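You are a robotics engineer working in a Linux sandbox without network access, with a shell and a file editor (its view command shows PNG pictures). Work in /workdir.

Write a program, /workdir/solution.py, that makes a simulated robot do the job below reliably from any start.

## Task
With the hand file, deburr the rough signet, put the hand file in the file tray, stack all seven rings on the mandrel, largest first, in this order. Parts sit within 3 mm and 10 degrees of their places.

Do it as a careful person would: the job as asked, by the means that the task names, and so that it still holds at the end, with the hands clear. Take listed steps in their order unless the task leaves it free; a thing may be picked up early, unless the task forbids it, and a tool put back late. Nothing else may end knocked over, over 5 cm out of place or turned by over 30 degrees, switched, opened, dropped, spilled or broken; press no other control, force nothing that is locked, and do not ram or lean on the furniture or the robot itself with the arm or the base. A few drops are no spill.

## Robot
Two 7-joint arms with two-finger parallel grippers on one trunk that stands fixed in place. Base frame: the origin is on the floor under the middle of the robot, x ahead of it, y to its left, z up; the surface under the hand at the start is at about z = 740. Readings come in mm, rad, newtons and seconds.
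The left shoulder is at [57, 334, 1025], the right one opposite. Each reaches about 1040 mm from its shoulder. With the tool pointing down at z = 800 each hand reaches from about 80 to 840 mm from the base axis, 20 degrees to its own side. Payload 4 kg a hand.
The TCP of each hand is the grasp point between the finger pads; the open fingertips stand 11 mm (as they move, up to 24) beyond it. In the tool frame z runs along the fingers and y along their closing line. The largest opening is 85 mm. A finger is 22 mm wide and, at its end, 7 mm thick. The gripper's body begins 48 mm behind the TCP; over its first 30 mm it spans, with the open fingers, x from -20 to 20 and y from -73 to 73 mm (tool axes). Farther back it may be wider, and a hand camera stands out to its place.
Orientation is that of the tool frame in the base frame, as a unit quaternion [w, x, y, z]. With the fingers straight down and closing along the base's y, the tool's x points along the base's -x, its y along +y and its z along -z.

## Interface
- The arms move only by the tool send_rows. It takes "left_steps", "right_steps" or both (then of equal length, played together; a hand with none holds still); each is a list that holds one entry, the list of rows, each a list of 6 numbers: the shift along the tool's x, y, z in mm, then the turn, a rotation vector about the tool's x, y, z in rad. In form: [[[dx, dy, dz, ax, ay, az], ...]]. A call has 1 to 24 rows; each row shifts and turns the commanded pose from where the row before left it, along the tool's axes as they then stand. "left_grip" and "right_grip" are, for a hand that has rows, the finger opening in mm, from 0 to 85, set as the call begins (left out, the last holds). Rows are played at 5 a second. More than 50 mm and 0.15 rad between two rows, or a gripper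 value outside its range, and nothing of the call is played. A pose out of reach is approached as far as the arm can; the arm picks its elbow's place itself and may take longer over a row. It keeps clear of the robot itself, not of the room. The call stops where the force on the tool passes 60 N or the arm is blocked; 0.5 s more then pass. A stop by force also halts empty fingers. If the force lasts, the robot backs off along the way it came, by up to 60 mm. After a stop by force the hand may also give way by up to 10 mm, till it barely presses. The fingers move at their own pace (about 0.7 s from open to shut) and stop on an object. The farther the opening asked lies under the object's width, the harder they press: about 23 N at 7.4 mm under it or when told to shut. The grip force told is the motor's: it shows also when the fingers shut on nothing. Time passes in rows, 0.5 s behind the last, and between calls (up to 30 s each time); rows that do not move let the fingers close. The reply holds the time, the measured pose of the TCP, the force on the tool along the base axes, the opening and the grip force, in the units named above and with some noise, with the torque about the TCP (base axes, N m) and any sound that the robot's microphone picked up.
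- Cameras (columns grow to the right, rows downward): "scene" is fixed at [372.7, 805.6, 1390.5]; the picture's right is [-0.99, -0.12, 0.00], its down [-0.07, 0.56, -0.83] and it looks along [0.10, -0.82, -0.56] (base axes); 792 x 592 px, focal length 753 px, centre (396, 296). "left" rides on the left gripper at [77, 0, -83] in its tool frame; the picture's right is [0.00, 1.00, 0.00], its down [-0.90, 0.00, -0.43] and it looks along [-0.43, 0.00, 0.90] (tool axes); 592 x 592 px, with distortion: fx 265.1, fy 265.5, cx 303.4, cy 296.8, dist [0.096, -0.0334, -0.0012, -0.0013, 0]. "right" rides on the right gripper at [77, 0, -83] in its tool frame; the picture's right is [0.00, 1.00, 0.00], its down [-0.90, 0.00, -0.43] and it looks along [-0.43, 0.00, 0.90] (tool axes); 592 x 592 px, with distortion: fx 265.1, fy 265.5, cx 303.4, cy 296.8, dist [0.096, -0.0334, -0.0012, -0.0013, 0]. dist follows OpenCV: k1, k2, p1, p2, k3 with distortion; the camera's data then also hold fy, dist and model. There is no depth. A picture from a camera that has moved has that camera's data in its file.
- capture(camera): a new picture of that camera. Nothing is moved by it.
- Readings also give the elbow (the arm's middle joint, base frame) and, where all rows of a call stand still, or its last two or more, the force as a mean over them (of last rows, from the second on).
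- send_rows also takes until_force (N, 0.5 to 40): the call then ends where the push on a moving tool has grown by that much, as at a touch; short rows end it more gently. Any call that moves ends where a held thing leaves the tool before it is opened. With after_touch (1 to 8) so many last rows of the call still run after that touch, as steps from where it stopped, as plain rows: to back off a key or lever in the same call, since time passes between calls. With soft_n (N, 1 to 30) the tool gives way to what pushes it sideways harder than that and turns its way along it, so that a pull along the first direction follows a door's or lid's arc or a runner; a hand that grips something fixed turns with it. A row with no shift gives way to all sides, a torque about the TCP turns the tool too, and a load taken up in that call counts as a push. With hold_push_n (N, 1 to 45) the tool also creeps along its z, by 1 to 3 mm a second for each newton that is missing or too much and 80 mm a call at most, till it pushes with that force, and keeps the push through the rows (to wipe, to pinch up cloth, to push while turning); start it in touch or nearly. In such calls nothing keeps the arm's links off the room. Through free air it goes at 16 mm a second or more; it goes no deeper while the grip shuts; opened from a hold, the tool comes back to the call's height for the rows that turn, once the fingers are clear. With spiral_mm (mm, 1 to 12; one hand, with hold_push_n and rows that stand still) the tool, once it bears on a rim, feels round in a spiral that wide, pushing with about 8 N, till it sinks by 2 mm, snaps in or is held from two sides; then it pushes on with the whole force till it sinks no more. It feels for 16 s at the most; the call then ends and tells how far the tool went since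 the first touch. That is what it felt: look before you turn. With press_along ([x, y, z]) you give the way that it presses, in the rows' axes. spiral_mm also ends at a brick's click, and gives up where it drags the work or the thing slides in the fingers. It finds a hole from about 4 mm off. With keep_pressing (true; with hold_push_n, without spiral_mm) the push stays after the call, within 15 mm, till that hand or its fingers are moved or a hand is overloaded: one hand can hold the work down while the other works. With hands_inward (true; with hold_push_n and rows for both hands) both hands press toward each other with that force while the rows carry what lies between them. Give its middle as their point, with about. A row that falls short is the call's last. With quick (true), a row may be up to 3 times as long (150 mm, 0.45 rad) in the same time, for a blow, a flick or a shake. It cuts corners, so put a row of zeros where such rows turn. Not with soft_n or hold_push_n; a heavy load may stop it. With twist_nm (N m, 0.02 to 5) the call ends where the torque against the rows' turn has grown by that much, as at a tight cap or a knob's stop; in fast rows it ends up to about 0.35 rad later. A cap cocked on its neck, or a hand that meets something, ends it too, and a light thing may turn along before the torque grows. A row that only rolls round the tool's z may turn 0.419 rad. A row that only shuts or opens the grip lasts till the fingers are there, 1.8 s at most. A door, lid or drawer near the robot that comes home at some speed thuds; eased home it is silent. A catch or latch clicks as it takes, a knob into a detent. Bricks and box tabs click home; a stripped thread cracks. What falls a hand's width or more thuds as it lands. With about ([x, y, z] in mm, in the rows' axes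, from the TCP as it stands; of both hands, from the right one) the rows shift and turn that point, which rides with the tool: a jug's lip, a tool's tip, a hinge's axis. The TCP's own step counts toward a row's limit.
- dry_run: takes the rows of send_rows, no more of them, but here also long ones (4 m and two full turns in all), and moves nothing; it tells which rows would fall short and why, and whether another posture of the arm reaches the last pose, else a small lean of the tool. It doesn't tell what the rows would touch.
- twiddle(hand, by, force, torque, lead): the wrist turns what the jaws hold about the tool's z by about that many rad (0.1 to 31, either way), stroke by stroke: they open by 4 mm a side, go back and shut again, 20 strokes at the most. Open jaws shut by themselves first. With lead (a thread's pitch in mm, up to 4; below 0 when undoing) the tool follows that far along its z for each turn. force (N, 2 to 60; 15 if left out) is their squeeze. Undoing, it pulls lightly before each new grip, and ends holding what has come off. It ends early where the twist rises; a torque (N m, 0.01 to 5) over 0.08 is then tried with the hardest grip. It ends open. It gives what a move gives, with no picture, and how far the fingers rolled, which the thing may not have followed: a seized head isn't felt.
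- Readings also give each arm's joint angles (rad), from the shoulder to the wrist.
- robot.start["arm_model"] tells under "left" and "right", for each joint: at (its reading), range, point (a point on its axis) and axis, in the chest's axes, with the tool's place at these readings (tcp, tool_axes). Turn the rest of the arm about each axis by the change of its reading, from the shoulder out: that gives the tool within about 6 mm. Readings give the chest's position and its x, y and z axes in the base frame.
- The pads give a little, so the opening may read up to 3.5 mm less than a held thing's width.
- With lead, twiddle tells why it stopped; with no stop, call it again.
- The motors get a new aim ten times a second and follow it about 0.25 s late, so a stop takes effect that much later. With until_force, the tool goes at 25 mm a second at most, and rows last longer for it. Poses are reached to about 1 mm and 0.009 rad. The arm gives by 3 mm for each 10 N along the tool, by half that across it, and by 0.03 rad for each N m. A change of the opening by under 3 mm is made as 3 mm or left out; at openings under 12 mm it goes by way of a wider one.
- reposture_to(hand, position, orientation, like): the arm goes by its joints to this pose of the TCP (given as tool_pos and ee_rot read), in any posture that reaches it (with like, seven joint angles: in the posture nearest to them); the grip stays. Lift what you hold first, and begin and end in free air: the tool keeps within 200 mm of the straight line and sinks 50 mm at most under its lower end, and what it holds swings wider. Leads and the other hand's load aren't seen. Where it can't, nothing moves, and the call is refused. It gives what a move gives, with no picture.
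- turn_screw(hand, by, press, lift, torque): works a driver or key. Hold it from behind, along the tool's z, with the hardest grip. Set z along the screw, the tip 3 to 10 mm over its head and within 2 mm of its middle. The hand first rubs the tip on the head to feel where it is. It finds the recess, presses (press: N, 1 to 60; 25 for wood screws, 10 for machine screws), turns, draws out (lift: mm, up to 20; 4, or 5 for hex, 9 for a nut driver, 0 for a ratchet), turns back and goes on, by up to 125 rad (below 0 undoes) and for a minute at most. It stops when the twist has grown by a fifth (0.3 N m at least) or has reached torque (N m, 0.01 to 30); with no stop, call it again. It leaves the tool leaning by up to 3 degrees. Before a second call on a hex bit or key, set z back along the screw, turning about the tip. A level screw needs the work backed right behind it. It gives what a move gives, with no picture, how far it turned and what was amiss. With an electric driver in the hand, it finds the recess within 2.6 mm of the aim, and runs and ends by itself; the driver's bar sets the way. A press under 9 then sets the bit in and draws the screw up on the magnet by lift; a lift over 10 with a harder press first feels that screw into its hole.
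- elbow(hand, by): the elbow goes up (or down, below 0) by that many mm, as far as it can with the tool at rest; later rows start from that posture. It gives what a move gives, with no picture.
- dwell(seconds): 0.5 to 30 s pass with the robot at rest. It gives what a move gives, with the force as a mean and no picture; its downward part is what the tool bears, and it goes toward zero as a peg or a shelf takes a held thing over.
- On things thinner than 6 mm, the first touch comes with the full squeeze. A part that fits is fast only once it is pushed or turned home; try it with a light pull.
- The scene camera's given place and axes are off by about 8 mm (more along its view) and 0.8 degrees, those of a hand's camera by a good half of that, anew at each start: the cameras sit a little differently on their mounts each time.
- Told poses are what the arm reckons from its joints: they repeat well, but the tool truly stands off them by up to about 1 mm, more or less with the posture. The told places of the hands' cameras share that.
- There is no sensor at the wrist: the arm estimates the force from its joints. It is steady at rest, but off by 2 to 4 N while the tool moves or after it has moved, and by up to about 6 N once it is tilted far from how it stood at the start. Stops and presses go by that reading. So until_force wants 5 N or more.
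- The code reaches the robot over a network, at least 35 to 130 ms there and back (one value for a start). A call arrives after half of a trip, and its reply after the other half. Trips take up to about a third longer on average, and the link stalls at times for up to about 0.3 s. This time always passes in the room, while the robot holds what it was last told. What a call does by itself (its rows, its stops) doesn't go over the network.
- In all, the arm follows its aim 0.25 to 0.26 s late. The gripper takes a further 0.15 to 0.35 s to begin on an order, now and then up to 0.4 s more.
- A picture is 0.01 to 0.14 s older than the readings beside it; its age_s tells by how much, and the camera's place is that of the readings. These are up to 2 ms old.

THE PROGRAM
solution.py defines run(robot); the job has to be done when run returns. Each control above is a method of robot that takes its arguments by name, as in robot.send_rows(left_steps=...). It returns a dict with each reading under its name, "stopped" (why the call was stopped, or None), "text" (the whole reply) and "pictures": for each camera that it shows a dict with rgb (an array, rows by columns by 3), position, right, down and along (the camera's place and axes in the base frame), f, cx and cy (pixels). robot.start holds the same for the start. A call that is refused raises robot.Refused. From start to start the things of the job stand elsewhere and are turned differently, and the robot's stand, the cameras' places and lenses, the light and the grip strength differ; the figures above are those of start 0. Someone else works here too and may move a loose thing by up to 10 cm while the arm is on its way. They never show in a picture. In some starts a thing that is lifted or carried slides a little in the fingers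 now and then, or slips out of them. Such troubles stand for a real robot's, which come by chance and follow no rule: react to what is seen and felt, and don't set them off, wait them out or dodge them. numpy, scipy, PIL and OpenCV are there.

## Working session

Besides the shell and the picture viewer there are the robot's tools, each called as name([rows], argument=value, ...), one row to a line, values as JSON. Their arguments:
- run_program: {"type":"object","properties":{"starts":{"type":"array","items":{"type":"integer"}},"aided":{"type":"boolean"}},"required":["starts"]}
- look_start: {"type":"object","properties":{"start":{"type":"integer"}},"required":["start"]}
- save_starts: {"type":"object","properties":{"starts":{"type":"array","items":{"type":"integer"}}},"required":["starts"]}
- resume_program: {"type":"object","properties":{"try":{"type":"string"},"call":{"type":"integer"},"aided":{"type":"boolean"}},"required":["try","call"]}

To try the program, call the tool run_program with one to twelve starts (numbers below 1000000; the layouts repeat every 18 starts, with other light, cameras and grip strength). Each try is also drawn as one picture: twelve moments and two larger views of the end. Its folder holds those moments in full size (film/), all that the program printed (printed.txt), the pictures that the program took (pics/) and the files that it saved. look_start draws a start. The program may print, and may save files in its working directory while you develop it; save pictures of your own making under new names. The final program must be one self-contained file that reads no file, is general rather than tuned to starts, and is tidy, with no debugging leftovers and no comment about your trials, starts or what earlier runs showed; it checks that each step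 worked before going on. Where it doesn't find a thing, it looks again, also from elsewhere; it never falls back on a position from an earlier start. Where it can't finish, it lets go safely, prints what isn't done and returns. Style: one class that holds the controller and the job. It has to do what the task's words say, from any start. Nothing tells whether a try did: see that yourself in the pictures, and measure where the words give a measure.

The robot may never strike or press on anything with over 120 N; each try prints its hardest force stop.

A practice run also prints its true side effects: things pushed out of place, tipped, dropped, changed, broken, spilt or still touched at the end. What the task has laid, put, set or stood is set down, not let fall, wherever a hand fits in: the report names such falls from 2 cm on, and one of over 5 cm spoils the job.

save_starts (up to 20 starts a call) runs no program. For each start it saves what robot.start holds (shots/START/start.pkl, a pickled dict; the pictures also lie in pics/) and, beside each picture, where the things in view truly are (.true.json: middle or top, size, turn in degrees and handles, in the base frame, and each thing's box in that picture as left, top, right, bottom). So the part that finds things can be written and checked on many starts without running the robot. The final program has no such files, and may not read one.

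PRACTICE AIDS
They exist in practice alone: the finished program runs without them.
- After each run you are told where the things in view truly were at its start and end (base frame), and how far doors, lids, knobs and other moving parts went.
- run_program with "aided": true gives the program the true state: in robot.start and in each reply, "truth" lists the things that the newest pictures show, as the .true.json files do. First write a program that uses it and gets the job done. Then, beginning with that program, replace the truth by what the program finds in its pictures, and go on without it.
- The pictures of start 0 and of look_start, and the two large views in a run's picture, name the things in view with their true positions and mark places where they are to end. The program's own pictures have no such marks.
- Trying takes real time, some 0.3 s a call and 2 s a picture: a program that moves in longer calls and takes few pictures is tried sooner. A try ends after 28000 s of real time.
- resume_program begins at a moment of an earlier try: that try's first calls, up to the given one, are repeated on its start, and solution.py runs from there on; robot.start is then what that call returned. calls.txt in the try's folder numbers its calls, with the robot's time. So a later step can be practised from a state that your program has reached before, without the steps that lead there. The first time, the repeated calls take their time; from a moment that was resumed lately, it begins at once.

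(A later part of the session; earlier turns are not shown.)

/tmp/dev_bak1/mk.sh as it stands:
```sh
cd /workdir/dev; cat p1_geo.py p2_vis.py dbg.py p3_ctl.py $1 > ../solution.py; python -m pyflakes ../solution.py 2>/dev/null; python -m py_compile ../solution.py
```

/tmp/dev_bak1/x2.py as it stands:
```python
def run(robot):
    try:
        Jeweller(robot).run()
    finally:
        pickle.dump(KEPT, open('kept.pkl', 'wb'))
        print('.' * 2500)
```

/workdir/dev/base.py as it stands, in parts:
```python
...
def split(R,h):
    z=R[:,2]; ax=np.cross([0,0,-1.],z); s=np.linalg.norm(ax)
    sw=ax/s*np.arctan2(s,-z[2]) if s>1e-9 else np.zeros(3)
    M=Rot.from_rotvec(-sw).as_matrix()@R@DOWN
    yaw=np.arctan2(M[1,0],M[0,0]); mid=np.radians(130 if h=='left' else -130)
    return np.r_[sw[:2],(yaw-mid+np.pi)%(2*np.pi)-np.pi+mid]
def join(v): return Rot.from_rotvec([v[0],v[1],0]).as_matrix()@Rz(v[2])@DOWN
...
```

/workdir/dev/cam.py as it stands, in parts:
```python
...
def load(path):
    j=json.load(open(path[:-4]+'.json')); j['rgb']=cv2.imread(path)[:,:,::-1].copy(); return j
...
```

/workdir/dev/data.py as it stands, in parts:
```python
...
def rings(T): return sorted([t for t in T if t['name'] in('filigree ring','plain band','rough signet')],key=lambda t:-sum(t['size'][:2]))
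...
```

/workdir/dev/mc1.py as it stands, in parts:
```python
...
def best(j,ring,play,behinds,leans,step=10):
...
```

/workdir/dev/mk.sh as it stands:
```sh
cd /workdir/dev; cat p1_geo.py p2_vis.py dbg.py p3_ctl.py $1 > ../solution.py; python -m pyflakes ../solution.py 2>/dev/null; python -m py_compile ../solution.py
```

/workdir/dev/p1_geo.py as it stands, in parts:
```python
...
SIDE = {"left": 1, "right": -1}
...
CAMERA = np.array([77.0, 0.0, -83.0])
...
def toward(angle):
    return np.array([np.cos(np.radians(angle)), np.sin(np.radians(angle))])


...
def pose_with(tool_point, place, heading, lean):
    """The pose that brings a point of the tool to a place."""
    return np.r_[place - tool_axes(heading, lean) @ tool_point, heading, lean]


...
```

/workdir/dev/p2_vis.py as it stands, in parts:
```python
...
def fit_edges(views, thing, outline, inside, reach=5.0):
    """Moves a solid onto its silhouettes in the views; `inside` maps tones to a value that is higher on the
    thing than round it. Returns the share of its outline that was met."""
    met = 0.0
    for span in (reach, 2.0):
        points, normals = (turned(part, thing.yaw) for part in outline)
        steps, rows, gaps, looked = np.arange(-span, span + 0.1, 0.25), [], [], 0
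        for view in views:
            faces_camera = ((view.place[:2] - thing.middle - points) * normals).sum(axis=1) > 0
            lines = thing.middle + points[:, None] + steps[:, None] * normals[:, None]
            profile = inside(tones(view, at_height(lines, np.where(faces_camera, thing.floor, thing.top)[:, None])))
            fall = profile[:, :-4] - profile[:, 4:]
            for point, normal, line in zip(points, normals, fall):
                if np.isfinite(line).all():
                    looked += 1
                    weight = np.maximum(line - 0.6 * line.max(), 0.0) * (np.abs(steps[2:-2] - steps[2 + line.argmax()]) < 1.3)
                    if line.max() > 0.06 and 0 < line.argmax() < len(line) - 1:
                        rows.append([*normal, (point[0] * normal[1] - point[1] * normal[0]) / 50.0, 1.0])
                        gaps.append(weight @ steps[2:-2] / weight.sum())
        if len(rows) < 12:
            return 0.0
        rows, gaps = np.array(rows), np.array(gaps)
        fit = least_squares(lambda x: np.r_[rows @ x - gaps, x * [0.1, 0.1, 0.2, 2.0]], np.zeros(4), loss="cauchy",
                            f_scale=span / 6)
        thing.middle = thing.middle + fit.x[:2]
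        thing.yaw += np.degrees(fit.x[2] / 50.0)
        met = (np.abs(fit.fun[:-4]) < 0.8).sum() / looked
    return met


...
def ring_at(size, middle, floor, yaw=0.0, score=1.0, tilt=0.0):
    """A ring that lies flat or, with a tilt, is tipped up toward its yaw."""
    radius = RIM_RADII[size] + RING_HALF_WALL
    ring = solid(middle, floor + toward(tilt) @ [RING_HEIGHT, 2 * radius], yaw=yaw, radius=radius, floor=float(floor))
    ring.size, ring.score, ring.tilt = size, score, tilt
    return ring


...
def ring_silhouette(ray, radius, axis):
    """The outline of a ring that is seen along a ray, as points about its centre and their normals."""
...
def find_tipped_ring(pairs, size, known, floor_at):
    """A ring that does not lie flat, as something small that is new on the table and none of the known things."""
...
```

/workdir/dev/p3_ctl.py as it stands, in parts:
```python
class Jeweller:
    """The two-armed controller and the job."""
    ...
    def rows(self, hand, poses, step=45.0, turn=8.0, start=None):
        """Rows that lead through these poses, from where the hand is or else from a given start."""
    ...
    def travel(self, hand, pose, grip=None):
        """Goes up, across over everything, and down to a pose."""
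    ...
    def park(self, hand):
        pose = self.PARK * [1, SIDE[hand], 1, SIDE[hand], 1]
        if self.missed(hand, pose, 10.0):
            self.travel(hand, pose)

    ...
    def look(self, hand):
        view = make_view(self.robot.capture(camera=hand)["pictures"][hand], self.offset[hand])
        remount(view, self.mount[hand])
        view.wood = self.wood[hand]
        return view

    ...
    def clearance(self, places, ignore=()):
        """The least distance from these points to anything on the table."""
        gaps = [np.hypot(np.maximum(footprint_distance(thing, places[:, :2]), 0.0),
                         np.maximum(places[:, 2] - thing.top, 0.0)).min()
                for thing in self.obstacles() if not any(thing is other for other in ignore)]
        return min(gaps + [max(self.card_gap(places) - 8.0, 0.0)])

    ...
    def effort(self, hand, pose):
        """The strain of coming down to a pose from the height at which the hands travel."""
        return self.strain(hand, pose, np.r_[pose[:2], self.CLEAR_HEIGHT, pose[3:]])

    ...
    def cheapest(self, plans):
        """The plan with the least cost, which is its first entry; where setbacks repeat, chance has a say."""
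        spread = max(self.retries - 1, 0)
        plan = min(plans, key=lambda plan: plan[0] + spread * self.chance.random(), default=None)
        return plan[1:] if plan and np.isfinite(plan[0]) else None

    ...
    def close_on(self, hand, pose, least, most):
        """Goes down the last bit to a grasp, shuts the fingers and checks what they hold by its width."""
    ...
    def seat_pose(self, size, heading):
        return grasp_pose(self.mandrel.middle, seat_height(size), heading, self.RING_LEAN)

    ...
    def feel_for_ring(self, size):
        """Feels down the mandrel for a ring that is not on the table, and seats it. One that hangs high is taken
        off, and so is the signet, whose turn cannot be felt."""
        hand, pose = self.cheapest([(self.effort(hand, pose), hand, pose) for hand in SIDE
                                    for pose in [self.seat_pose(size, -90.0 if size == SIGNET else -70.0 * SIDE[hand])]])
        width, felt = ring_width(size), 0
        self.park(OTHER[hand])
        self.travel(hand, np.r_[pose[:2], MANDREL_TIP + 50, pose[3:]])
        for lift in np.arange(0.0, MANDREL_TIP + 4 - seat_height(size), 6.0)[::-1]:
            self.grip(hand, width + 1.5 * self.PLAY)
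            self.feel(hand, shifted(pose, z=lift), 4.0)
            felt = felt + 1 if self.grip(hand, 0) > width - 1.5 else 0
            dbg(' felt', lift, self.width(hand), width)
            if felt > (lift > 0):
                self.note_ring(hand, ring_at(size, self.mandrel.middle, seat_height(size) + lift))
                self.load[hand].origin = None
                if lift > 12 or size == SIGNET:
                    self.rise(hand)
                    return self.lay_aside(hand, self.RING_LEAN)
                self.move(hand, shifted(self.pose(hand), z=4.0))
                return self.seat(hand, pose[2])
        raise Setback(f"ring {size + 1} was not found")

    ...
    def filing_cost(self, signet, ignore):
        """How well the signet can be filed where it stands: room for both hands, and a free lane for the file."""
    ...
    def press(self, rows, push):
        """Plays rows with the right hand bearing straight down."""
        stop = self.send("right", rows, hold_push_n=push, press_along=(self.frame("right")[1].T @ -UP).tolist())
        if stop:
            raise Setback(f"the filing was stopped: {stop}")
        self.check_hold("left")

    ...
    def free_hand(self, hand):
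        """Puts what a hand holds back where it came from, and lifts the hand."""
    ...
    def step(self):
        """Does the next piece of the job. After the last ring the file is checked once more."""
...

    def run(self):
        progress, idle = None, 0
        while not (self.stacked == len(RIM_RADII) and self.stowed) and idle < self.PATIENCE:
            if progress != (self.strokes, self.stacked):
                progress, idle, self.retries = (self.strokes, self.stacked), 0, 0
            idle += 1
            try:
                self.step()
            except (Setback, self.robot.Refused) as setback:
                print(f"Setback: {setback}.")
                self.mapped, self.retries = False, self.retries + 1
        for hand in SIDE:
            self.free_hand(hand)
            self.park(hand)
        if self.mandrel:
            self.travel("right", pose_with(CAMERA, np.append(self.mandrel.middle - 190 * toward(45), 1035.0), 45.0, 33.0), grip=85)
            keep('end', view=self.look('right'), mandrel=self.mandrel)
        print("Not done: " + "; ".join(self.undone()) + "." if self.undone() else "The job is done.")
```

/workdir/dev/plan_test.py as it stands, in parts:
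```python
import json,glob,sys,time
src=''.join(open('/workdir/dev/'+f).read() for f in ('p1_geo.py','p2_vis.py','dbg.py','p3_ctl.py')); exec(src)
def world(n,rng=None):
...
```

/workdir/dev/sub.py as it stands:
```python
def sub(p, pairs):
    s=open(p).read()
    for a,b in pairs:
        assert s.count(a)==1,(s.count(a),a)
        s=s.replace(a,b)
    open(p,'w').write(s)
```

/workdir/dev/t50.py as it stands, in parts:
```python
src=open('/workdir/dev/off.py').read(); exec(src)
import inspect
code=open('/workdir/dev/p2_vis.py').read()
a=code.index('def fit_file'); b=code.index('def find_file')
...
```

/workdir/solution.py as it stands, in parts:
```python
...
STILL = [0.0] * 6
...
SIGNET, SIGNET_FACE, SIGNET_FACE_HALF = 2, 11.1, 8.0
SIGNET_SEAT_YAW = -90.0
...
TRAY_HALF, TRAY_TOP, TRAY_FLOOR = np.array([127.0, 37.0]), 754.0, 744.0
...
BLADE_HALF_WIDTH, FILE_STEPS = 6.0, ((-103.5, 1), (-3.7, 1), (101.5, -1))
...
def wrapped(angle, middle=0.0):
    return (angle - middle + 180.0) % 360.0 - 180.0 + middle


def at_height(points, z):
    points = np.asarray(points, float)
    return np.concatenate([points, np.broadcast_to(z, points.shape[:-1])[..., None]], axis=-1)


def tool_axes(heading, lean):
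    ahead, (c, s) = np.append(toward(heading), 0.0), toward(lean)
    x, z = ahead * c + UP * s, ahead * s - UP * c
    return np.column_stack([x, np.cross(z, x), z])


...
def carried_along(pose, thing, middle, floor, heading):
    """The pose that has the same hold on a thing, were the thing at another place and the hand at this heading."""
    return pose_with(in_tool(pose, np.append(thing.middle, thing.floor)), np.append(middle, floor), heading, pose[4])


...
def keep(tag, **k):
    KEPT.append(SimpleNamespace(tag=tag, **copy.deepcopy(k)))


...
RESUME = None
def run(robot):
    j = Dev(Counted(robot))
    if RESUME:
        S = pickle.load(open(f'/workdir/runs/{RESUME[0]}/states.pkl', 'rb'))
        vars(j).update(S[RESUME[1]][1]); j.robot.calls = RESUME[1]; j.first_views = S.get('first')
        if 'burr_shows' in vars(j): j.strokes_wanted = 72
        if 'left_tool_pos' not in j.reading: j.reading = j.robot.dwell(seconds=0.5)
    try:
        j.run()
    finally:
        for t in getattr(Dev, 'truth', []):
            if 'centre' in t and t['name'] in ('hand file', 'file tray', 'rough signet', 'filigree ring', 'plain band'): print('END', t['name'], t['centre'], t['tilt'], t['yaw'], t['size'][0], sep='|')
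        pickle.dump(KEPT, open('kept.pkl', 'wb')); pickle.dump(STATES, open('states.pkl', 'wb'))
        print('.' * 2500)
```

```bash
cd /workdir && python - <<'EOF'
exec(open('dev/sub.py').read())
sub('dev/p3_ctl.py',[
('''    def run(self):
        progress, idle = None, 0
''','''    def attempt(self, action, *arguments):
        """Runs an action. After a setback, nothing on the table is taken to be where it was."""
        try:
            action(*arguments)
        except (Setback, self.robot.Refused, ValueError) as setback:
            print(f"Setback: {setback}.")
            self.mapped, self.retries = False, self.retries + 1

    def run(self):
        progress, idle = None, 0
'''),
('''            try:
                self.step()
            except (Setback, self.robot.Refused) as setback:
                print(f"Setback: {setback}.")
                self.mapped, self.retries = False, self.retries + 1
        for hand in SIDE:
            self.free_hand(hand)
            self.park(hand)
        if self.mandrel:
            self.travel("right", pose_with(CAMERA, np.append(self.mandrel.middle - 190 * toward(45), 1035.0), 45.0, 33.0), grip=85)
            keep('end', view=self.look('right'), mandrel=self.mandrel)
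''','''            self.attempt(self.step)
        for action, hand in itertools.product((self.free_hand, self.park), SIDE):
            self.attempt(action, hand)
''')])
EOF
cat > dev/fin.py <<'EOF'
import re
src=''.join(open('/workdir/dev/'+f).read() for f in ('p1_geo.py','p2_vis.py'))+'\n'+open('/workdir/dev/p3_ctl.py').read()
lines=[l for l in src.split('\n') if not re.match(r'\s*(dbg|keep)\(',l)]
out='\n'.join(lines).rstrip('\n')+'\n\n\ndef run(robot):\n    Jeweller(robot).run()\n'
out=re.sub(r'\n{4,}','\n\n\n',out)
assert 'dbg' not in out and 'keep(' not in out
open('/workdir/solution.py','w').write(out); compile(out,'s','exec')
for i,l in enumerate(out.split('\n'),1):
    if len(l)>120: print(i,len(l),l)
print(len(out.split('\n')),'lines')
EOF
python dev/fin.py
```

```text
369 126                     weight = np.maximum(line - 0.6 * line.max(), 0.0) * (np.abs(steps[2:-2] - steps[2 + line.argmax()]) < 1.3)
440 123     tone, steps, contrast = (lightness, FILE_STEPS[::2], 0.6) if file.floor == TRAY_FLOOR else (file_tone, FILE_STEPS, 0.3)
594 123                 line, normals = ring_silhouette(centres.mean(axis=0) - view.place, best.radius, tool_axes(yaw, tilt)[:, 2])
869 121             tipped = find_tipped_ring(list(zip(views, self.first_views)), missing[0], filter(None, known), self.floor_at)
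1013 121         self.close_on(hand, carried_along(pose, ring, seen.middle, ring.floor, pose[3] + turn), width - 2.5, width + 1.5)
1048 127                 self.rings[ring.size] = ring_at(ring.size, middle, floor, wrapped(heading + load.turn) * (ring.size == SIGNET))
1099 123             room = min(self.clearance(np.append(spot + reach * way, thing.floor + 1)[None], [thing]) for reach in (12, 25))
1191 121                                     for pose in [self.seat_pose(size, -90.0 if size == SIGNET else -70.0 * SIDE[hand])]])
1289 122         """Lays the file in its tray unless it was laid there before, and checks from above that it lies in the middle."""
1333 122         return self.cheapest([(self.filing_cost(spot, ignore) + ((spot.middle[0] - self.block.middle[0]) / 30) ** 2, spot)
1447 121             self.press([STILL, *self.rows("right", [middle, end, middle, begin, middle, end], start=start), STILL], push)
1527 lines
```

```bash
cd /workdir && python - <<'EOF'
exec(open('dev/sub.py').read())
sub('dev/p2_vis.py',[
('''                    weight = np.maximum(line - 0.6 * line.max(), 0.0) * (np.abs(steps[2:-2] - steps[2 + line.argmax()]) < 1.3)
                    if line.max() > 0.06 and 0 < line.argmax() < len(line) - 1:
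''','''                    if line.max() > 0.06 and 0 < line.argmax() < len(line) - 1:
                        near_peak = np.abs(steps[2:-2] - steps[2 + line.argmax()]) < 1.3
                        weight = np.maximum(line - 0.6 * line.max(), 0.0) * near_peak
'''),
('''    tone, steps, contrast = (lightness, FILE_STEPS[::2], 0.6) if file.floor == TRAY_FLOOR else (file_tone, FILE_STEPS, 0.3)
''','''    in_tray = file.floor == TRAY_FLOOR
    tone, steps, contrast = (lightness, FILE_STEPS[::2], 0.6) if in_tray else (file_tone, FILE_STEPS, 0.3)
'''),
('''                line, normals = ring_silhouette(centres.mean(axis=0) - view.place, best.radius, tool_axes(yaw, tilt)[:, 2])
''','''                ray = centres.mean(axis=0) - view.place
                line, normals = ring_silhouette(ray, best.radius, tool_axes(yaw, tilt)[:, 2])
''')])
sub('dev/p3_ctl.py',[
('''            tipped = find_tipped_ring(list(zip(views, self.first_views)), missing[0], filter(None, known), self.floor_at)
''','''            pairs = list(zip(views, self.first_views))
            tipped = find_tipped_ring(pairs, missing[0], filter(None, known), self.floor_at)
'''),
('''        self.close_on(hand, carried_along(pose, ring, seen.middle, ring.floor, pose[3] + turn), width - 2.5, width + 1.5)
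''','''        pose = carried_along(pose, ring, seen.middle, ring.floor, pose[3] + turn)
        self.close_on(hand, pose, width - 2.5, width + 1.5)
'''),
('''                self.rings[ring.size] = ring_at(ring.size, middle, floor, wrapped(heading + load.turn) * (ring.size == SIGNET))
''','''                new_yaw = wrapped(heading + load.turn) if ring.size == SIGNET else 0.0
                self.rings[ring.size] = ring_at(ring.size, middle, floor, new_yaw)
'''),
('''            room = min(self.clearance(np.append(spot + reach * way, thing.floor + 1)[None], [thing]) for reach in (12, 25))
''','''            room = self.clearance(at_height([spot + 12 * way, spot + 25 * way], thing.floor + 1), [thing])
'''),
('''        hand, pose = self.cheapest([(self.effort(hand, pose), hand, pose) for hand in SIDE
                                    for pose in [self.seat_pose(size, -90.0 if size == SIGNET else -70.0 * SIDE[hand])]])
''','''        poses = {hand: self.seat_pose(size, SIGNET_SEAT_YAW if size == SIGNET else -70.0 * SIDE[hand]) for hand in SIDE}
        hand, pose = min(poses.items(), key=lambda way: self.effort(*way))
'''),
('''"""Lays the file in its tray unless it was laid there before, and checks from above that it lies in the middle."""''',
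 '''"""Lays the file in its tray unless it is there already, and checks from above that it lies in the middle."""'''),
('''        return self.cheapest([(self.filing_cost(spot, ignore) + ((spot.middle[0] - self.block.middle[0]) / 30) ** 2, spot)
                              for spot in spots])
''','''        return self.cheapest((self.filing_cost(spot, ignore) + ((spot.middle - self.block.middle)[0] / 30) ** 2, spot)
                             for spot in spots)
'''),
('''            self.press([STILL, *self.rows("right", [middle, end, middle, begin, middle, end], start=start), STILL], push)
''','''            strokes = self.rows("right", [middle, end, middle, begin, middle, end], start=start)
            self.press([STILL, *strokes, STILL], push)
''')])
EOF
python dev/fin.py && python - <<'EOF'
import ast,re,collections
s=open('/workdir/solution.py').read(); t=ast.parse(s)
words=collections.Counter(re.findall(r'\w+',s))
defs=set()
for n in ast.walk(t):
    if isinstance(n,(ast.FunctionDef,ast.ClassDef)): defs.add(n.name)
    if isinstance(n,ast.Name) and isinstance(n.ctx,ast.Store) and n.id.isupper(): defs.add(n.id)
    if isinstance(n,ast.alias): defs.add(n.asname or n.name)
    if isinstance(n,ast.Attribute) and isinstance(n.ctx,ast.Store): defs.add(n.attr)
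print('unused',[d for d in defs if words[d]<2])
for f in ast.walk(t):
    if isinstance(f,ast.FunctionDef):
        st={n.id for n in ast.walk(f) if isinstance(n,ast.Name) and isinstance(n.ctx,ast.Store)}|{a.arg for a in f.args.args}
        ld={n.id for n in ast.walk(f) if isinstance(n,ast.Name) and isinstance(n.ctx,ast.Load)}
        u=st-ld-{'_','self'}
        if u: print(f.name,u)
EOF
python dev/plan_test.py | cut -c1-150 | head -5; grep -n "robot\.\|open(\|truth" solution.py
```

```text
1534 lines
unused ['__init__']
0 [585.  60.] 3s R2(29/12) >90B RF(42/0,-42,180) L2(-90/55) lane90,-9 >90T tray L0(-70/33) >M-75 L1(0/33) >M-75 L2(90/33) >M-90 L3(-70/33) >M-75 L4(-7
1 [585. -40.] 4s L2(-51/0) >-180B RF(-63/12,-42,0) L2(-90/55) lane90,0 >90T tray L0(-80/33) >M-75 R1(90/33) >M75 R2(-90/33) >M90 L3(-70/33) >M-75 R4(9
2 [585. -90.] 4s R2(168/0) >108B RF(16/20,-42,180) >16T RF(16/0,-42,180) L2(-72/55) lane108,9 >90T tray R0(80/33) >M75 L1(-70/33) >M-75 R2(-72/33) >M9
3 [685. -40.] 4s R2(3/22) >99B RF(59/25,-42,0) L2(-81/55) lane99,0 >107T tray L0(-50/33) >M-60 L1(-50/33) >M-60 R2(-81/33) >M90 R3(90/33) >M60 R4(80/3
4 [585. -40.] 3s R2(52/12) >90B RF(-7/12,-42,0) L2(-90/55) lane90,0 >94T tray L0(-60/33) >M-75 L1(-80/33) >M-75 R2(-90/33) >M90 L3(-70/33) >M-75 R4(70
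662:        self.reading = robot.start
714:            self.reading = self.robot.send_rows(**{hand + "_steps": [rows[first:first + 24]]}, **options)
792:            self.reading = self.robot.reposture_to(hand=hand, position=self.reading[hand + "_tool_pos"],
799:        view = make_view(self.robot.capture(camera=hand)["pictures"][hand], self.offset[hand])
1516:        except (Setback, self.robot.Refused, ValueError) as setback:
```

```bash
cd /workdir && cp solution.py dev/final_v1.py && sh dev/mk.sh x2.py
```

```text
(no output)
```

run_program(starts=[200,202,203,205,206,207,209,210,213,214], aided=true)

```text
start 200: the program ran to its end; ended at 1682 s after 1110 calls; force stops 0; side effects: none; picture: runs/038_start200/film.png
truly, at the start (base frame, mm): hand file middle [537.0, -173.0, 748.0], turned -164.0 degrees; rough signet middle [350.0, 134.0, 745.0], turned 168.0 degrees; file tray top [380.0, -110.0, 744.0], turned -90.0 degrees; filigree ring middle [487.0, -252.0, 745.0], turned 13.0 degrees; filigree ring middle [608.0, -6.0, 745.0], turned 64.0 degrees; filigree ring middle [541.0, 2.0, 745.0], turned -121.0 degrees; plain band middle [657.0, -82.0, 745.0], turned -32.0 degrees; filigree ring middle [567.0, 86.0, 745.0], turned -30.0 degrees; filigree ring middle [663.0, -1.0, 745.0], turned 43.0 degrees; brooch case middle [470.0, 215.0, 754.0], turned -84.0 degrees; tin middle [570.0, 215.0, 752.0], turned -90.0 degrees; teal box lid flap middle [510.0, 289.0, 741.0], turned to 0.0 degrees (shut 90.0, open 0.0); file tray middle [380.0, -110.0, 747.0], turned -90.0 degrees; casket lid middle [525.0, -475.0, 756.0], turned -2.0 degrees; teal box right lid wing middle [391.0, 387.0, 741.0], turned to 0.0 degrees (shut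 90.0, open 0.0); teal box lid middle [510.0, 390.0, 741.0], turned to 0.0 degrees (shut 90.0, open 0.0)
truly, at the end (base frame, mm): hand file middle [382.0, -110.0, 752.0], turned 90.0 degrees; rough signet middle [585.0, -90.0, 796.0], turned -89.0 degrees; file tray top [380.0, -110.0, 744.0], turned -90.0 degrees; filigree ring middle [585.0, -90.0, 767.0], turned 1.0 degrees; filigree ring middle [585.0, -90.0, 782.0], turned 54.0 degrees; filigree ring middle [585.0, -90.0, 810.0], turned -118.0 degrees; plain band middle [585.0, -90.0, 824.0], turned -48.0 degrees; filigree ring middle [585.0, -90.0, 838.0], turned -34.0 degrees; filigree ring middle [585.0, -90.0, 852.0], turned 28.0 degrees; casket lid middle [524.0, -475.0, 756.0], turned -1.0 degrees; velvet liner middle [520.0, -588.0, 754.0], turned 1.0 degrees; teal box lid flap middle [510.0, 289.0, 741.0], turned to 0.0 degrees (shut 90.0, open 0.0); brooch case middle [470.0, 215.0, 754.0], turned -84.0 degrees; tin middle [570.0, 215.0, 752.0], turned -90.0 degrees; silver casket middle [513.0, -740.0, 772.0], turned -90.0 degrees
truly, parts that move: teal box lid flap turns from 90 (shut) to 0 (open) degrees: 0 at the start, 0 to 0 on the way, 0 at the end; teal box right lid wing turns from 90 (shut) to 0 (open) degrees: 0 at the start, 0 to 0 on the way, 0 at the end; teal box lid turns from 90 (shut) to 0 (open) degrees: 0 at the start, 0 to 0 on the way, 0 at the end; teal box right back ear turns from 90 (shut) to 0 (open) degrees: 0 at the start, 0 to 0 on the way, 0 at the end; teal box back wall turns from 90 (shut) to 0 (open) degrees: -0 at the start, -0 to -0 on the way, -0 at the end; teal box left lid wing turns from 90 (shut) to 0 (open) degrees: 0 at the start, 0 to 0 on the way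, 0 at the end; teal box left back ear turns from 90 (shut) to 0 (open) degrees: 0 at the start, 0 to 0 on the way, 0 at the end; teal box right side turns from 90 (shut) to 0 (open) degrees: 0 at the start, 0 to 0 on the way, 0 at the end
................................................................................................................................................................................................................................................................................................................................................................................................................................................................................................................................................................................................................................................................................................................................................................................................................................................................................................................................................................................................................................................................................................................................................................................................................................................................................................................................................................................................................................................................................................................................................................................................................................................................................................................................................................................................................................................................................................................................................................................................................................................................................................................................................................................................................................................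...................................................................................................................................................................................................................................................................................................................................................

start 202: the program ran to its end; ended at 467 s after 284 calls; force stops 0; side effects: none; picture: runs/038_start202/film.png
truly, at the start (base frame, mm): hand file middle [484.0, -176.0, 748.0], turned -7.0 degrees; rough signet middle [458.0, 32.0, 745.0], turned 52.0 degrees; file tray top [376.0, 34.0, 744.0], turned 94.0 degrees; filigree ring middle [611.0, 195.0, 745.0], turned -19.0 degrees; filigree ring middle [566.0, 35.0, 745.0], turned -155.0 degrees; filigree ring middle [653.0, 18.0, 745.0], turned 36.0 degrees; plain band middle [616.0, -127.0, 745.0], turned 4.0 degrees; filigree ring middle [684.0, 94.0, 745.0], turned -90.0 degrees; filigree ring middle [623.0, 83.0, 745.0], turned -53.0 degrees; brooch case middle [470.0, 265.0, 754.0], turned -84.0 degrees; tin middle [570.0, 265.0, 752.0], turned -90.0 degrees; teal box lid flap middle [510.0, 339.0, 741.0], turned to 0.0 degrees (shut 90.0, open 0.0); file tray middle [376.0, 34.0, 747.0], turned 94.0 degrees
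truly, at the end (base frame, mm): hand file middle [375.0, 34.0, 752.0], turned 94.0 degrees; rough signet middle [585.0, -40.0, 796.0], turned -91.0 degrees; file tray top [376.0, 34.0, 744.0], turned 94.0 degrees; filigree ring middle [585.0, -40.0, 767.0], turned -34.0 degrees; filigree ring middle [585.0, -40.0, 782.0], turned -151.0 degrees; filigree ring middle [585.0, -40.0, 810.0], turned 30.0 degrees; plain band middle [585.0, -40.0, 824.0], turned 9.0 degrees; filigree ring middle [585.0, -40.0, 838.0], turned -101.0 degrees; filigree ring middle [585.0, -40.0, 852.0], turned -58.0 degrees; teal box right lid wing middle [391.0, 437.0, 741.0], turned to 0.0 degrees (shut 90.0, open 0.0); teal box right back ear middle [380.0, 549.0, 741.0], turned to 0.0 degrees (shut 90.0, open 0.0); teal box lid middle [510.0, 440.0, 741.0], turned to 0.0 degrees (shut 90.0, open 0.0); casket lid middle [525.0, -425.0, 756.0], turned -2.0 degrees; velvet liner middle [520.0, -538.0, 754.0], turned 1.0 degrees; teal box back wall middle [510.0, 546.0, 741.0], turned to -0.0 degrees (shut 90.0, open 0.0); teal box lid flap middle [510.0, 339.0, 741.0], turned to 0.0 degrees (shut 90.0, open 0.0)
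truly, parts that move: teal box lid flap turns from 90 (shut) to 0 (open) degrees: 0 at the start, 0 to 0 on the way, 0 at the end; teal box right lid wing turns from 90 (shut) to 0 (open) degrees: 0 at the start, 0 to 0 on the way, 0 at the end; teal box right back ear turns from 90 (shut) to 0 (open) degrees: 0 at the start, 0 to 0 on the way, 0 at the end; teal box lid turns from 90 (shut) to 0 (open) degrees: 0 at the start, 0 to 0 on the way, 0 at the end; teal box back wall turns from 90 (shut) to 0 (open) degrees: -0 at the start, -0 to -0 on the way, -0 at the end; teal box right side turns from 90 (shut) to 0 (open) degrees: 0 at the start, 0 to 0 on the way, 0 at the end; teal box left lid wing turns from 90 (shut) to 0 (open) degrees: 0 at the start, 0 to 0 on the way, 0 at the end
...........................................................................................................................................................................................................................................................................................................................................................................................................................................................................................................................................................................................................................................................................................................................................................................................................................................................................................................................................................................................................................................................................................................................................................................................................................................................................................................................................................................................................................................................................................................................................................................................................................................................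........................................................................................................................................................................................................................................................................................................................................................................................................................................................................................................................................................................................................................................................................................................................................................................................................................................................................................................................................

start 203: the program ran to its end; ended at 449 s after 276 calls; force stops 0; side effects: none; picture: runs/038_start203/film.png
truly, at the start (base frame, mm): hand file middle [521.0, -273.0, 748.0], turned -87.0 degrees; rough signet middle [687.0, 119.0, 745.0], turned 86.0 degrees; file tray top [380.0, -110.0, 744.0], turned -90.0 degrees; filigree ring middle [526.0, -14.0, 745.0], turned 77.0 degrees; filigree ring middle [587.0, -260.0, 745.0], turned -116.0 degrees; filigree ring middle [650.0, -4.0, 745.0], turned -120.0 degrees; plain band middle [591.0, 31.0, 745.0], turned -33.0 degrees; filigree ring middle [659.0, -62.0, 745.0], turned 114.0 degrees; filigree ring middle [635.0, 106.0, 745.0], turned -49.0 degrees; brooch case middle [470.0, 215.0, 754.0], turned -84.0 degrees; file tray middle [380.0, -110.0, 747.0], turned -90.0 degrees; tin middle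 [570.0, 215.0, 752.0], turned -90.0 degrees; teal box lid flap middle [510.0, 289.0, 741.0], turned to 0.0 degrees (shut 90.0, open 0.0)
truly, at the end (base frame, mm): hand file middle [380.0, -110.0, 752.0], turned -90.0 degrees; rough signet middle [585.0, -90.0, 796.0], turned -91.0 degrees; file tray top [380.0, -110.0, 744.0], turned -90.0 degrees; filigree ring middle [585.0, -90.0, 767.0], turned 91.0 degrees; filigree ring middle [585.0, -90.0, 782.0], turned -102.0 degrees; filigree ring middle [585.0, -90.0, 810.0], turned -125.0 degrees; plain band middle [585.0, -90.0, 824.0], turned -38.0 degrees; filigree ring middle [585.0, -90.0, 838.0], turned 111.0 degrees; filigree ring middle [585.0, -90.0, 852.0], turned -52.0 degrees; teal box right back ear middle [380.0, 499.0, 741.0], turned to 0.0 degrees (shut 90.0, open 0.0); teal box right lid wing middle [391.0, 387.0, 741.0], turned to 0.0 degrees (shut 90.0, open 0.0); casket lid middle [525.0, -475.0, 756.0], turned -2.0 degrees; teal box back wall middle [510.0, 496.0, 741.0], turned to -0.0 degrees (shut 90.0, open 0.0); teal box right side middle [379.0, 607.0, 741.0], turned to 0.0 degrees (shut 90.0, open 0.0); velvet liner middle [520.0, -588.0, 754.0], turned 1.0 degrees; teal box middle [510.0, 607.0, 741.0], turned 180.0 degrees
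truly, parts that move: teal box lid flap turns from 90 (shut) to 0 (open) degrees: 0 at the start, 0 to 0 on the way, 0 at the end; teal box right back ear turns from 90 (shut) to 0 (open) degrees: 0 at the start, 0 to 0 on the way, 0 at the end; teal box right lid wing turns from 90 (shut) to 0 (open) degrees: 0 at the start, 0 to 0 on the way, 0 at the end; teal box back wall turns from 90 (shut) to 0 (open) degrees: -0 at the start, -0 to -0 on the way, -0 at the end; teal box lid turns from 90 (shut) to 0 (open) degrees: 0 at the start, 0 to 0 on the way, 0 at the end; teal box right side turns from 90 (shut) to 0 (open) degrees: 0 at the start, 0 to 0 on the way, 0 at the end; teal box left lid wing turns from 90 (shut) to 0 (open) degrees: 0 at the start, 0 to 0 on the way, 0 at the end; teal box left back ear turns from 90 (shut) to 0 (open) degrees: 0 at the start, 0 to 0 on the way, 0 at the end
.........................................................................................................................................................................................................................................................................................................................................................................................................................................................................................................................................................................................................................................................................................................................................................................................................................................................................................................................................................................................................................................................................................................................................................................................................................................................................................................................................................................................................................................................................................................................................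..........................................................................................................................................................................................................................................................................................................................................................................................................................................................................................................................................................................................................................................................................................................................................................................................................................................................................................................................................................................................................................................................

start 205: the program ran to its end; ended at 404 s after 248 calls; force stops 0; side effects: none; picture: runs/038_start205/film.png
truly, at the start (base frame, mm): hand file middle [567.0, -85.0, 748.0], turned -179.0 degrees; rough signet middle [496.0, -134.0, 745.0], turned 66.0 degrees; file tray top [380.0, -10.0, 744.0], turned -90.0 degrees; filigree ring middle [468.0, 124.0, 745.0], turned -32.0 degrees; filigree ring middle [495.0, 234.0, 745.0], turned 132.0 degrees; filigree ring middle [644.0, 116.0, 745.0], turned 65.0 degrees; plain band middle [541.0, -28.0, 745.0], turned -91.0 degrees; filigree ring middle [425.0, 184.0, 745.0], turned 79.0 degrees; filigree ring middle [596.0, 163.0, 745.0], turned -90.0 degrees; brooch case middle [470.0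, 315.0, 754.0], turned -84.0 degrees; tin middle [570.0, 315.0, 752.0], turned -90.0 degrees; teal box lid flap middle [510.0, 389.0, 741.0], turned to 0.0 degrees (shut 90.0, open 0.0); teal box lid middle [510.0, 490.0, 741.0], turned to 0.0 degrees (shut 90.0, open 0.0); teal box left lid wing middle [630.0, 487.0, 741.0], turned to 0.0 degrees (shut 90.0, open 0.0); teal box right lid wing middle [391.0, 487.0, 741.0], turned to 0.0 degrees (shut 90.0, open 0.0); file tray middle [380.0, -10.0, 747.0], turned -90.0 degrees
truly, at the end (base frame, mm): hand file middle [380.0, -9.0, 752.0], turned -90.0 degrees; rough signet middle [585.0, 10.0, 796.0], turned -91.0 degrees; file tray top [380.0, -10.0, 744.0], turned -90.0 degrees; filigree ring middle [585.0, 10.0, 767.0], turned -49.0 degrees; filigree ring middle [585.0, 10.0, 782.0], turned 126.0 degrees; filigree ring middle [585.0, 10.0, 810.0], turned 49.0 degrees; plain band middle [585.0, 10.0, 824.0], turned -28.0 degrees; filigree ring middle [585.0, 10.0, 838.0], turned 56.0 degrees; filigree ring middle [585.0, 10.0, 852.0], turned -105.0 degrees; teal box right lid wing middle [391.0, 487.0, 741.0], turned to 0.0 degrees (shut 90.0, open 0.0); velvet liner middle [520.0, -488.0, 754.0], turned 1.0 degrees; brooch case middle [470.0, 315.0, 754.0], turned -84.0 degrees; teal box lid middle [510.0, 490.0, 741.0], turned to 0.0 degrees (shut 90.0, open 0.0); teal box lid flap middle [510.0, 389.0, 741.0], turned to 0.0 degrees (shut 90.0, open 0.0); teal box right back ear middle [380.0, 599.0, 741.0], turned to 0.0 degrees (shut 90.0, open 0.0); casket lid middle [525.0, -375.0, 756.0], turned -2.0 degrees
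truly, parts that move: teal box lid flap turns from 90 (shut) to 0 (open) degrees: 0 at the start, 0 to 0 on the way, 0 at the end; teal box lid turns from 90 (shut) to 0 (open) degrees: 0 at the start, 0 to 0 on the way, 0 at the end; teal box left lid wing turns from 90 (shut) to 0 (open) degrees: 0 at the start, 0 to 0 on the way, 0 at the end; teal box right lid wing turns from 90 (shut) to 0 (open) degrees: 0 at the start, 0 to 0 on the way, 0 at the end; teal box right back ear turns from 90 (shut) to 0 (open) degrees: 0 at the start, 0 to 0 on the way, 0 at the end; teal box back wall turns from 90 (shut) to 0 (open) degrees: -0 at the start, -0 to -0 on the way, -0 at the end
..........................................................................................................................................................................................................................................................................................................................................................................................................................................................................................................................................................................................................................................................................................................................................................................................................................................................................................................................................................................................................................................................................................................................................................................................................................................................................................................................................................................................................................................................................................................................................................................................................................................................................................................................................................................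.........................................................................................................................................................................................................................................................................................................................................................................................................................................................................................................................................................................................................................................................................................................................................................................................................................

start 206: the program ran to its end; ended at 506 s after 311 calls; force stops 0; side effects: none; picture: runs/038_start206/film.png
truly, at the start (base frame, mm): hand file middle [641.0, -298.0, 748.0], turned -139.0 degrees; rough signet middle [659.0, 27.0, 745.0], turned 14.0 degrees; file tray top [430.0, -160.0, 744.0], turned -90.0 degrees; filigree ring middle [709.0, -61.0, 745.0], turned -26.0 degrees; filigree ring middle [655.0, -33.0, 745.0], turned 36.0 degrees; filigree ring middle [709.0, -113.0, 745.0], turned -81.0 degrees; plain band middle [703.0, 53.0, 745.0], turned 68.0 degrees; filigree ring middle [428.0, 20.0, 745.0], turned 95.0 degrees; filigree ring middle [625.0, 68.0, 745.0], turned 67.0 degrees; brooch case middle [520.0, 165.0, 754.0], turned -84.0 degrees; file tray middle [430.0, -160.0, 747.0], turned -90.0 degrees; teal box lid flap middle [560.0, 239.0, 741.0], turned to 0.0 degrees (shut 90.0, open 0.0); tin middle [620.0, 165.0, 752.0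], turned -90.0 degrees; teal box right lid wing middle [441.0, 337.0, 741.0], turned to 0.0 degrees (shut 90.0, open 0.0); teal box lid middle [560.0, 340.0, 741.0], turned to 0.0 degrees (shut 90.0, open 0.0)
truly, at the end (base frame, mm): hand file middle [431.0, -160.0, 752.0], turned -90.0 degrees; rough signet middle [635.0, -141.0, 796.0], turned -89.0 degrees; file tray top [430.0, -160.0, 744.0], turned -90.0 degrees; filigree ring middle [635.0, -140.0, 767.0], turned -26.0 degrees; filigree ring middle [635.0, -140.0, 782.0], turned 14.0 degrees; filigree ring middle [635.0, -140.0, 810.0], turned -82.0 degrees; plain band middle [635.0, -140.0, 824.0], turned 78.0 degrees; filigree ring middle [635.0, -140.0, 838.0], turned 55.0 degrees; filigree ring middle [635.0, -140.0, 852.0], turned 57.0 degrees; teal box right back ear middle [430.0, 449.0, 741.0], turned to 0.0 degrees (shut 90.0, open 0.0); teal box right side middle [429.0, 557.0, 741.0], turned to 0.0 degrees (shut 90.0, open 0.0); teal box right lid wing middle [441.0, 337.0, 741.0], turned to 0.0 degrees (shut 90.0, open 0.0); teal box back wall middle [560.0, 446.0, 741.0], turned to -0.0 degrees (shut 90.0, open 0.0); casket lid middle [575.0, -525.0, 756.0], turned -2.0 degrees; teal box middle [560.0, 557.0, 741.0], turned 180.0 degrees; teal box lid middle [560.0, 340.0, 741.0], turned to 0.0 degrees (shut 90.0, open 0.0)
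truly, parts that move: teal box lid flap turns from 90 (shut) to 0 (open) degrees: 0 at the start, 0 to 0 on the way, 0 at the end; teal box right lid wing turns from 90 (shut) to 0 (open) degrees: 0 at the start, 0 to 0 on the way, 0 at the end; teal box lid turns from 90 (shut) to 0 (open) degrees: 0 at the start, 0 to 0 on the way, 0 at the end; teal box right back ear turns from 90 (shut) to 0 (open) degrees: 0 at the start, 0 to 0 on the way, 0 at the end; teal box right side turns from 90 (shut) to 0 (open) degrees: 0 at the start, 0 to 0 on the way, 0 at the end; teal box back wall turns from 90 (shut) to 0 (open) degrees: -0 at the start, -0 to -0 on the way, -0 at the end; teal box left lid wing turns from 90 (shut) to 0 (open) degrees: 0 at the start, 0 to 0 on the way, 0 at the end; teal box left back ear turns from 90 (shut) to 0 (open) degrees: 0 at the start, 0 to 0 on the way, 0 at the end
.........................................................................................................................................................................................................................................................................................................................................................................................................................................................................................................................................................................................................................................................................................................................................................................................................................................................................................................................................................................................................................................................................................................................................................................................................................................................................................................................................................................................................................................................................................................................................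..........................................................................................................................................................................................................................................................................................................................................................................................................................................................................................................................................................................................................................................................................................................................................................................................................................................................................................................................................................................................................................................................

start 207: the program ran to its end; ended at 492 s after 304 calls; force stops 0; side effects: none; picture: runs/038_start207/film.png
truly, at the start (base frame, mm): hand file middle [636.0, -61.0, 748.0], turned 149.0 degrees; rough signet middle [597.0, 234.0, 745.0], turned 140.0 degrees; file tray top [480.0, 40.0, 744.0], turned -90.0 degrees; filigree ring middle [544.0, 239.0, 745.0], turned -82.0 degrees; filigree ring middle [732.0, 119.0, 745.0], turned 87.0 degrees; filigree ring middle [754.0, 164.0, 745.0], turned -37.0 degrees; plain band middle [737.0, 262.0, 745.0], turned -143.0 degrees; filigree ring middle [557.0, 159.0, 745.0], turned 25.0 degrees; filigree ring middle [651.0, 259.0, 745.0], turned -122.0 degrees; brooch case middle [570.0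, 365.0, 754.0], turned -84.0 degrees; file tray middle [480.0, 40.0, 747.0], turned -90.0 degrees; tin middle [670.0, 365.0, 752.0], turned -90.0 degrees; teal box lid flap middle [610.0, 439.0, 741.0], turned to 0.0 degrees (shut 90.0, open 0.0); teal box right lid wing middle [491.0, 537.0, 741.0], turned to 0.0 degrees (shut 90.0, open 0.0); casket lid middle [625.0, -325.0, 756.0], turned -2.0 degrees
truly, at the end (base frame, mm): hand file middle [480.0, 41.0, 752.0], turned -90.0 degrees; rough signet middle [685.0, 60.0, 796.0], turned -90.0 degrees; file tray top [480.0, 40.0, 744.0], turned -90.0 degrees; filigree ring middle [685.0, 59.0, 767.0], turned -72.0 degrees; filigree ring middle [685.0, 60.0, 782.0], turned 77.0 degrees; filigree ring middle [685.0, 60.0, 810.0], turned -58.0 degrees; plain band middle [685.0, 60.0, 824.0], turned -163.0 degrees; filigree ring middle [685.0, 60.0, 838.0], turned 36.0 degrees; filigree ring middle [685.0, 60.0, 852.0], turned -132.0 degrees; brooch case middle [570.0, 365.0, 754.0], turned -84.0 degrees; velvet liner middle [620.0, -438.0, 754.0], turned 1.0 degrees; silver casket middle [613.0, -590.0, 772.0], turned -90.0 degrees; casket lid middle [625.0, -325.0, 756.0], turned -2.0 degrees; tin middle [670.0, 365.0, 752.0], turned -90.0 degrees
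truly, parts that move: teal box lid flap turns from 90 (shut) to 0 (open) degrees: 0 at the start, 0 to 0 on the way, 0 at the end; teal box right lid wing turns from 90 (shut) to 0 (open) degrees: 0 at the start, 0 to 0 on the way, 0 at the end; teal box right back ear turns from 90 (shut) to 0 (open) degrees: 0 at the start, 0 to 0 on the way, 0 at the end; teal box lid turns from 90 (shut) to 0 (open) degrees: 0 at the start, 0 to 0 on the way, 0 at the end; teal box left lid wing turns from 90 (shut) to 0 (open) degrees: 0 at the start, 0 to 0 on the way, 0 at the end
............................................................................................................................................................................................................................................................................................................................................................................................................................................................................................................................................................................................................................................................................................................................................................................................................................................................................................................................................................................................................................................................................................................................................................................................................................................................................................................................................................................................................................................................................................................................................................................................................................................................................................................................................................................................................................................................................................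.......................................................................................................................................................................................................................................................................................................................................................................................................................................................................................................................................................................................................................................................................................................

start 209: the program ran to its end; ended at 774 s after 559 calls; force stops 0; side effects: none; picture: runs/038_start209/film.png
truly, at the start (base frame, mm): hand file middle [710.0, -285.0, 748.0], turned -64.0 degrees; rough signet middle [652.0, -56.0, 745.0], turned -73.0 degrees; file tray top [430.0, -160.0, 744.0], turned -90.0 degrees; filigree ring middle [534.0, 0.0, 745.0], turned 143.0 degrees; filigree ring middle [731.0, -96.0, 745.0], turned -110.0 degrees; filigree ring middle [622.0, -205.0, 745.0], turned 146.0 degrees; plain band middle [743.0, -6.0, 745.0], turned 25.0 degrees; filigree ring middle [733.0, 92.0, 745.0], turned -149.0 degrees; filigree ring middle [588.0, -263.0, 745.0], turned 109.0 degrees; brooch case middle [520.0, 165.0, 754.0], turned -84.0 degrees; tin middle [620.0, 165.0, 752.0], turned -90.0 degrees; file tray middle [430.0, -160.0, 747.0], turned -90.0 degrees; teal box lid flap middle [560.0, 239.0, 741.0], turned to 0.0 degrees (shut 90.0, open 0.0); teal box right lid wing middle [441.0, 337.0, 741.0], turned to 0.0 degrees (shut 90.0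, open 0.0)
truly, at the end (base frame, mm): hand file middle [710.0, -285.0, 748.0], turned -64.0 degrees; rough signet middle [652.0, -56.0, 745.0], turned -73.0 degrees; file tray top [430.0, -160.0, 744.0], turned -90.0 degrees; filigree ring middle [534.0, 0.0, 745.0], turned 143.0 degrees; filigree ring middle [731.0, -96.0, 745.0], turned -110.0 degrees; filigree ring middle [622.0, -205.0, 745.0], turned 146.0 degrees; plain band middle [743.0, -6.0, 745.0], turned 25.0 degrees; filigree ring middle [733.0, 92.0, 745.0], turned -149.0 degrees; filigree ring middle [588.0, -263.0, 745.0], turned 109.0 degrees; teal box right lid wing middle [441.0, 337.0, 741.0], turned to 0.0 degrees (shut 90.0, open 0.0); casket lid middle [575.0, -525.0, 756.0], turned -2.0 degrees; teal box lid middle [560.0, 340.0, 741.0], turned to 0.0 degrees (shut 90.0, open 0.0); velvet liner middle [570.0, -638.0, 754.0], turned 1.0 degrees; teal box lid flap middle [560.0, 239.0, 741.0], turned to 0.0 degrees (shut 90.0, open 0.0); file tray middle [430.0, -160.0, 747.0], turned -90.0 degrees
truly, parts that move: teal box lid flap turns from 90 (shut) to 0 (open) degrees: 0 at the start, 0 to 0 on the way, 0 at the end; teal box right lid wing turns from 90 (shut) to 0 (open) degrees: 0 at the start, 0 to 0 on the way, 0 at the end; teal box right back ear turns from 90 (shut) to 0 (open) degrees: 0 at the start, 0 to 0 on the way, 0 at the end; teal box right side turns from 90 (shut) to 0 (open) degrees: 0 at the start, 0 to 0 on the way, 0 at the end; teal box back wall turns from 90 (shut) to 0 (open) degrees: -0 at the start, -0 to -0 on the way, -0 at the end; teal box lid turns from 90 (shut) to 0 (open) degrees: 0 at the start, 0 to 0 on the way, 0 at the end; teal box left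 lid wing turns from 90 (shut) to 0 (open) degrees: 0 at the start, 0 to 0 on the way, 0 at the end; teal box left back ear turns from 90 (shut) to 0 (open) degrees: 0 at the start, 0 to 0 on the way, 0 at the end
..........................................................................................................................................................................................................................................................................................................................................................................................................................................................................................................................................................................................................................................................................................................................................................................................................................................................................................................................................................................................................................................................................................................................................................................................................................................................................................................................................................................................................................................................................................................................................................................................................................................................................................................................................................................................................................................................................................................................................................................................................................................................................................................................................................................................................................................................................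.........................................................................................................................................................................................................................................................................................................................

start 210: the program ran to its end; ended at 582 s after 345 calls; force stops 0; side effects: none; picture: runs/038_start210/film.png
truly, at the start (base frame, mm): hand file middle [634.0, -178.0, 748.0], turned -16.0 degrees; rough signet middle [531.0, 115.0, 745.0], turned -36.0 degrees; file tray top [384.0, -21.0, 744.0], turned -72.0 degrees; filigree ring middle [533.0, -74.0, 745.0], turned -14.0 degrees; filigree ring middle [625.0, 72.0, 745.0], turned 169.0 degrees; filigree ring middle [615.0, -101.0, 745.0], turned 37.0 degrees; plain band middle [481.0, -201.0, 745.0], turned -11.0 degrees; filigree ring middle [386.0, 140.0, 745.0], turned 150.0 degrees; filigree ring middle [587.0, 160.0, 745.0], turned 59.0 degrees; casket lid middle [525.0, -425.0, 756.0], turned -2.0 degrees; file tray middle [384.0, -21.0, 747.0], turned -72.0 degrees; velvet liner middle [520.0, -538.0, 754.0], turned 1.0 degrees; brooch case middle [470.0, 265.0, 754.0], turned -84.0 degrees
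truly, at the end (base frame, mm): hand file middle [385.0, -20.0, 752.0], turned 109.0 degrees; rough signet middle [585.0, -41.0, 796.0], turned -88.0 degrees; file tray top [384.0, -21.0, 744.0], turned -71.0 degrees; filigree ring middle [585.0, -40.0, 767.0], turned -76.0 degrees; filigree ring middle [585.0, -40.0, 782.0], turned 162.0 degrees; filigree ring middle [585.0, -40.0, 810.0], turned 32.0 degrees; plain band middle [585.0, -40.0, 824.0], turned -7.0 degrees; filigree ring middle [585.0, -40.0, 838.0], turned 135.0 degrees; filigree ring middle [585.0, -40.0, 852.0], turned 53.0 degrees; teal box lid middle [510.0, 440.0, 741.0], turned to 0.0 degrees (shut 90.0, open 0.0); casket lid middle [525.0, -425.0, 756.0], turned -2.0 degrees; velvet liner middle [520.0, -538.0, 754.0], turned 1.0 degrees; teal box lid flap middle [510.0, 339.0, 741.0], turned to 0.0 degrees (shut 90.0, open 0.0); brooch case middle [470.0, 265.0, 754.0], turned -84.0 degrees; silver casket middle [513.0, -690.0, 772.0], turned -90.0 degrees
truly, parts that move: teal box right lid wing turns from 90 (shut) to 0 (open) degrees: 0 at the start, 0 to 0 on the way, 0 at the end; teal box right back ear turns from 90 (shut) to 0 (open) degrees: 0 at the start, 0 to 0 on the way, 0 at the end; teal box lid turns from 90 (shut) to 0 (open) degrees: 0 at the start, 0 to 0 on the way, 0 at the end; teal box back wall turns from 90 (shut) to 0 (open) degrees: -0 at the start, -0 to -0 on the way, -0 at the end; teal box lid flap turns from 90 (shut) to 0 (open) degrees: 0 at the start, 0 to 0 on the way, 0 at the end; teal box left lid wing turns from 90 (shut) to 0 (open) degrees: 0 at the start, 0 to 0 on the way, 0 at the end; teal box left back ear turns from 90 (shut) to 0 (open)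 degrees: 0 at the start, 0 to 0 on the way, 0 at the end
......................................................................................................................................................................................................................................................................................................................................................................................................................................................................................................................................................................................................................................................................................................................................................................................................................................................................................................................................................................................................................................................................................................................................................................................................................................................................................................................................................................................................................................................................................................................................................................................................................................................................................................................................................................................................................................................................................................................................................................................................................................................................................................................................................................................................................................................................................................................................................................................................................................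.............................................................................................................................................................

start 213: the program ran to its end; ended at 599 s after 379 calls; force stops 0; side effects: none; picture: runs/038_start213/film.png
truly, at the start (base frame, mm): hand file middle [670.0, -22.0, 748.0], turned 43.0 degrees; rough signet middle [687.0, 238.0, 745.0], turned 21.0 degrees; file tray top [430.0, 90.0, 744.0], turned -90.0 degrees; filigree ring middle [699.0, 91.0, 745.0], turned 29.0 degrees; filigree ring middle [612.0, 258.0, 745.0], turned 39.0 degrees; filigree ring middle [698.0, 304.0, 745.0], turned 97.0 degrees; plain band middle [537.0, 16.0, 745.0], turned -16.0 degrees; filigree ring middle [413.0, 318.0, 745.0], turned -47.0 degrees; filigree ring middle [748.0, 221.0, 745.0], turned -78.0 degrees; brooch case middle [520.0, 415.0, 754.0], turned -84.0 degrees; tin middle [620.0, 415.0, 752.0], turned -90.0 degrees; teal box lid flap middle [560.0, 489.0, 741.0], turned to 0.0 degrees (shut 90.0, open 0.0); file tray middle [430.0, 90.0, 747.0], turned -90.0 degrees
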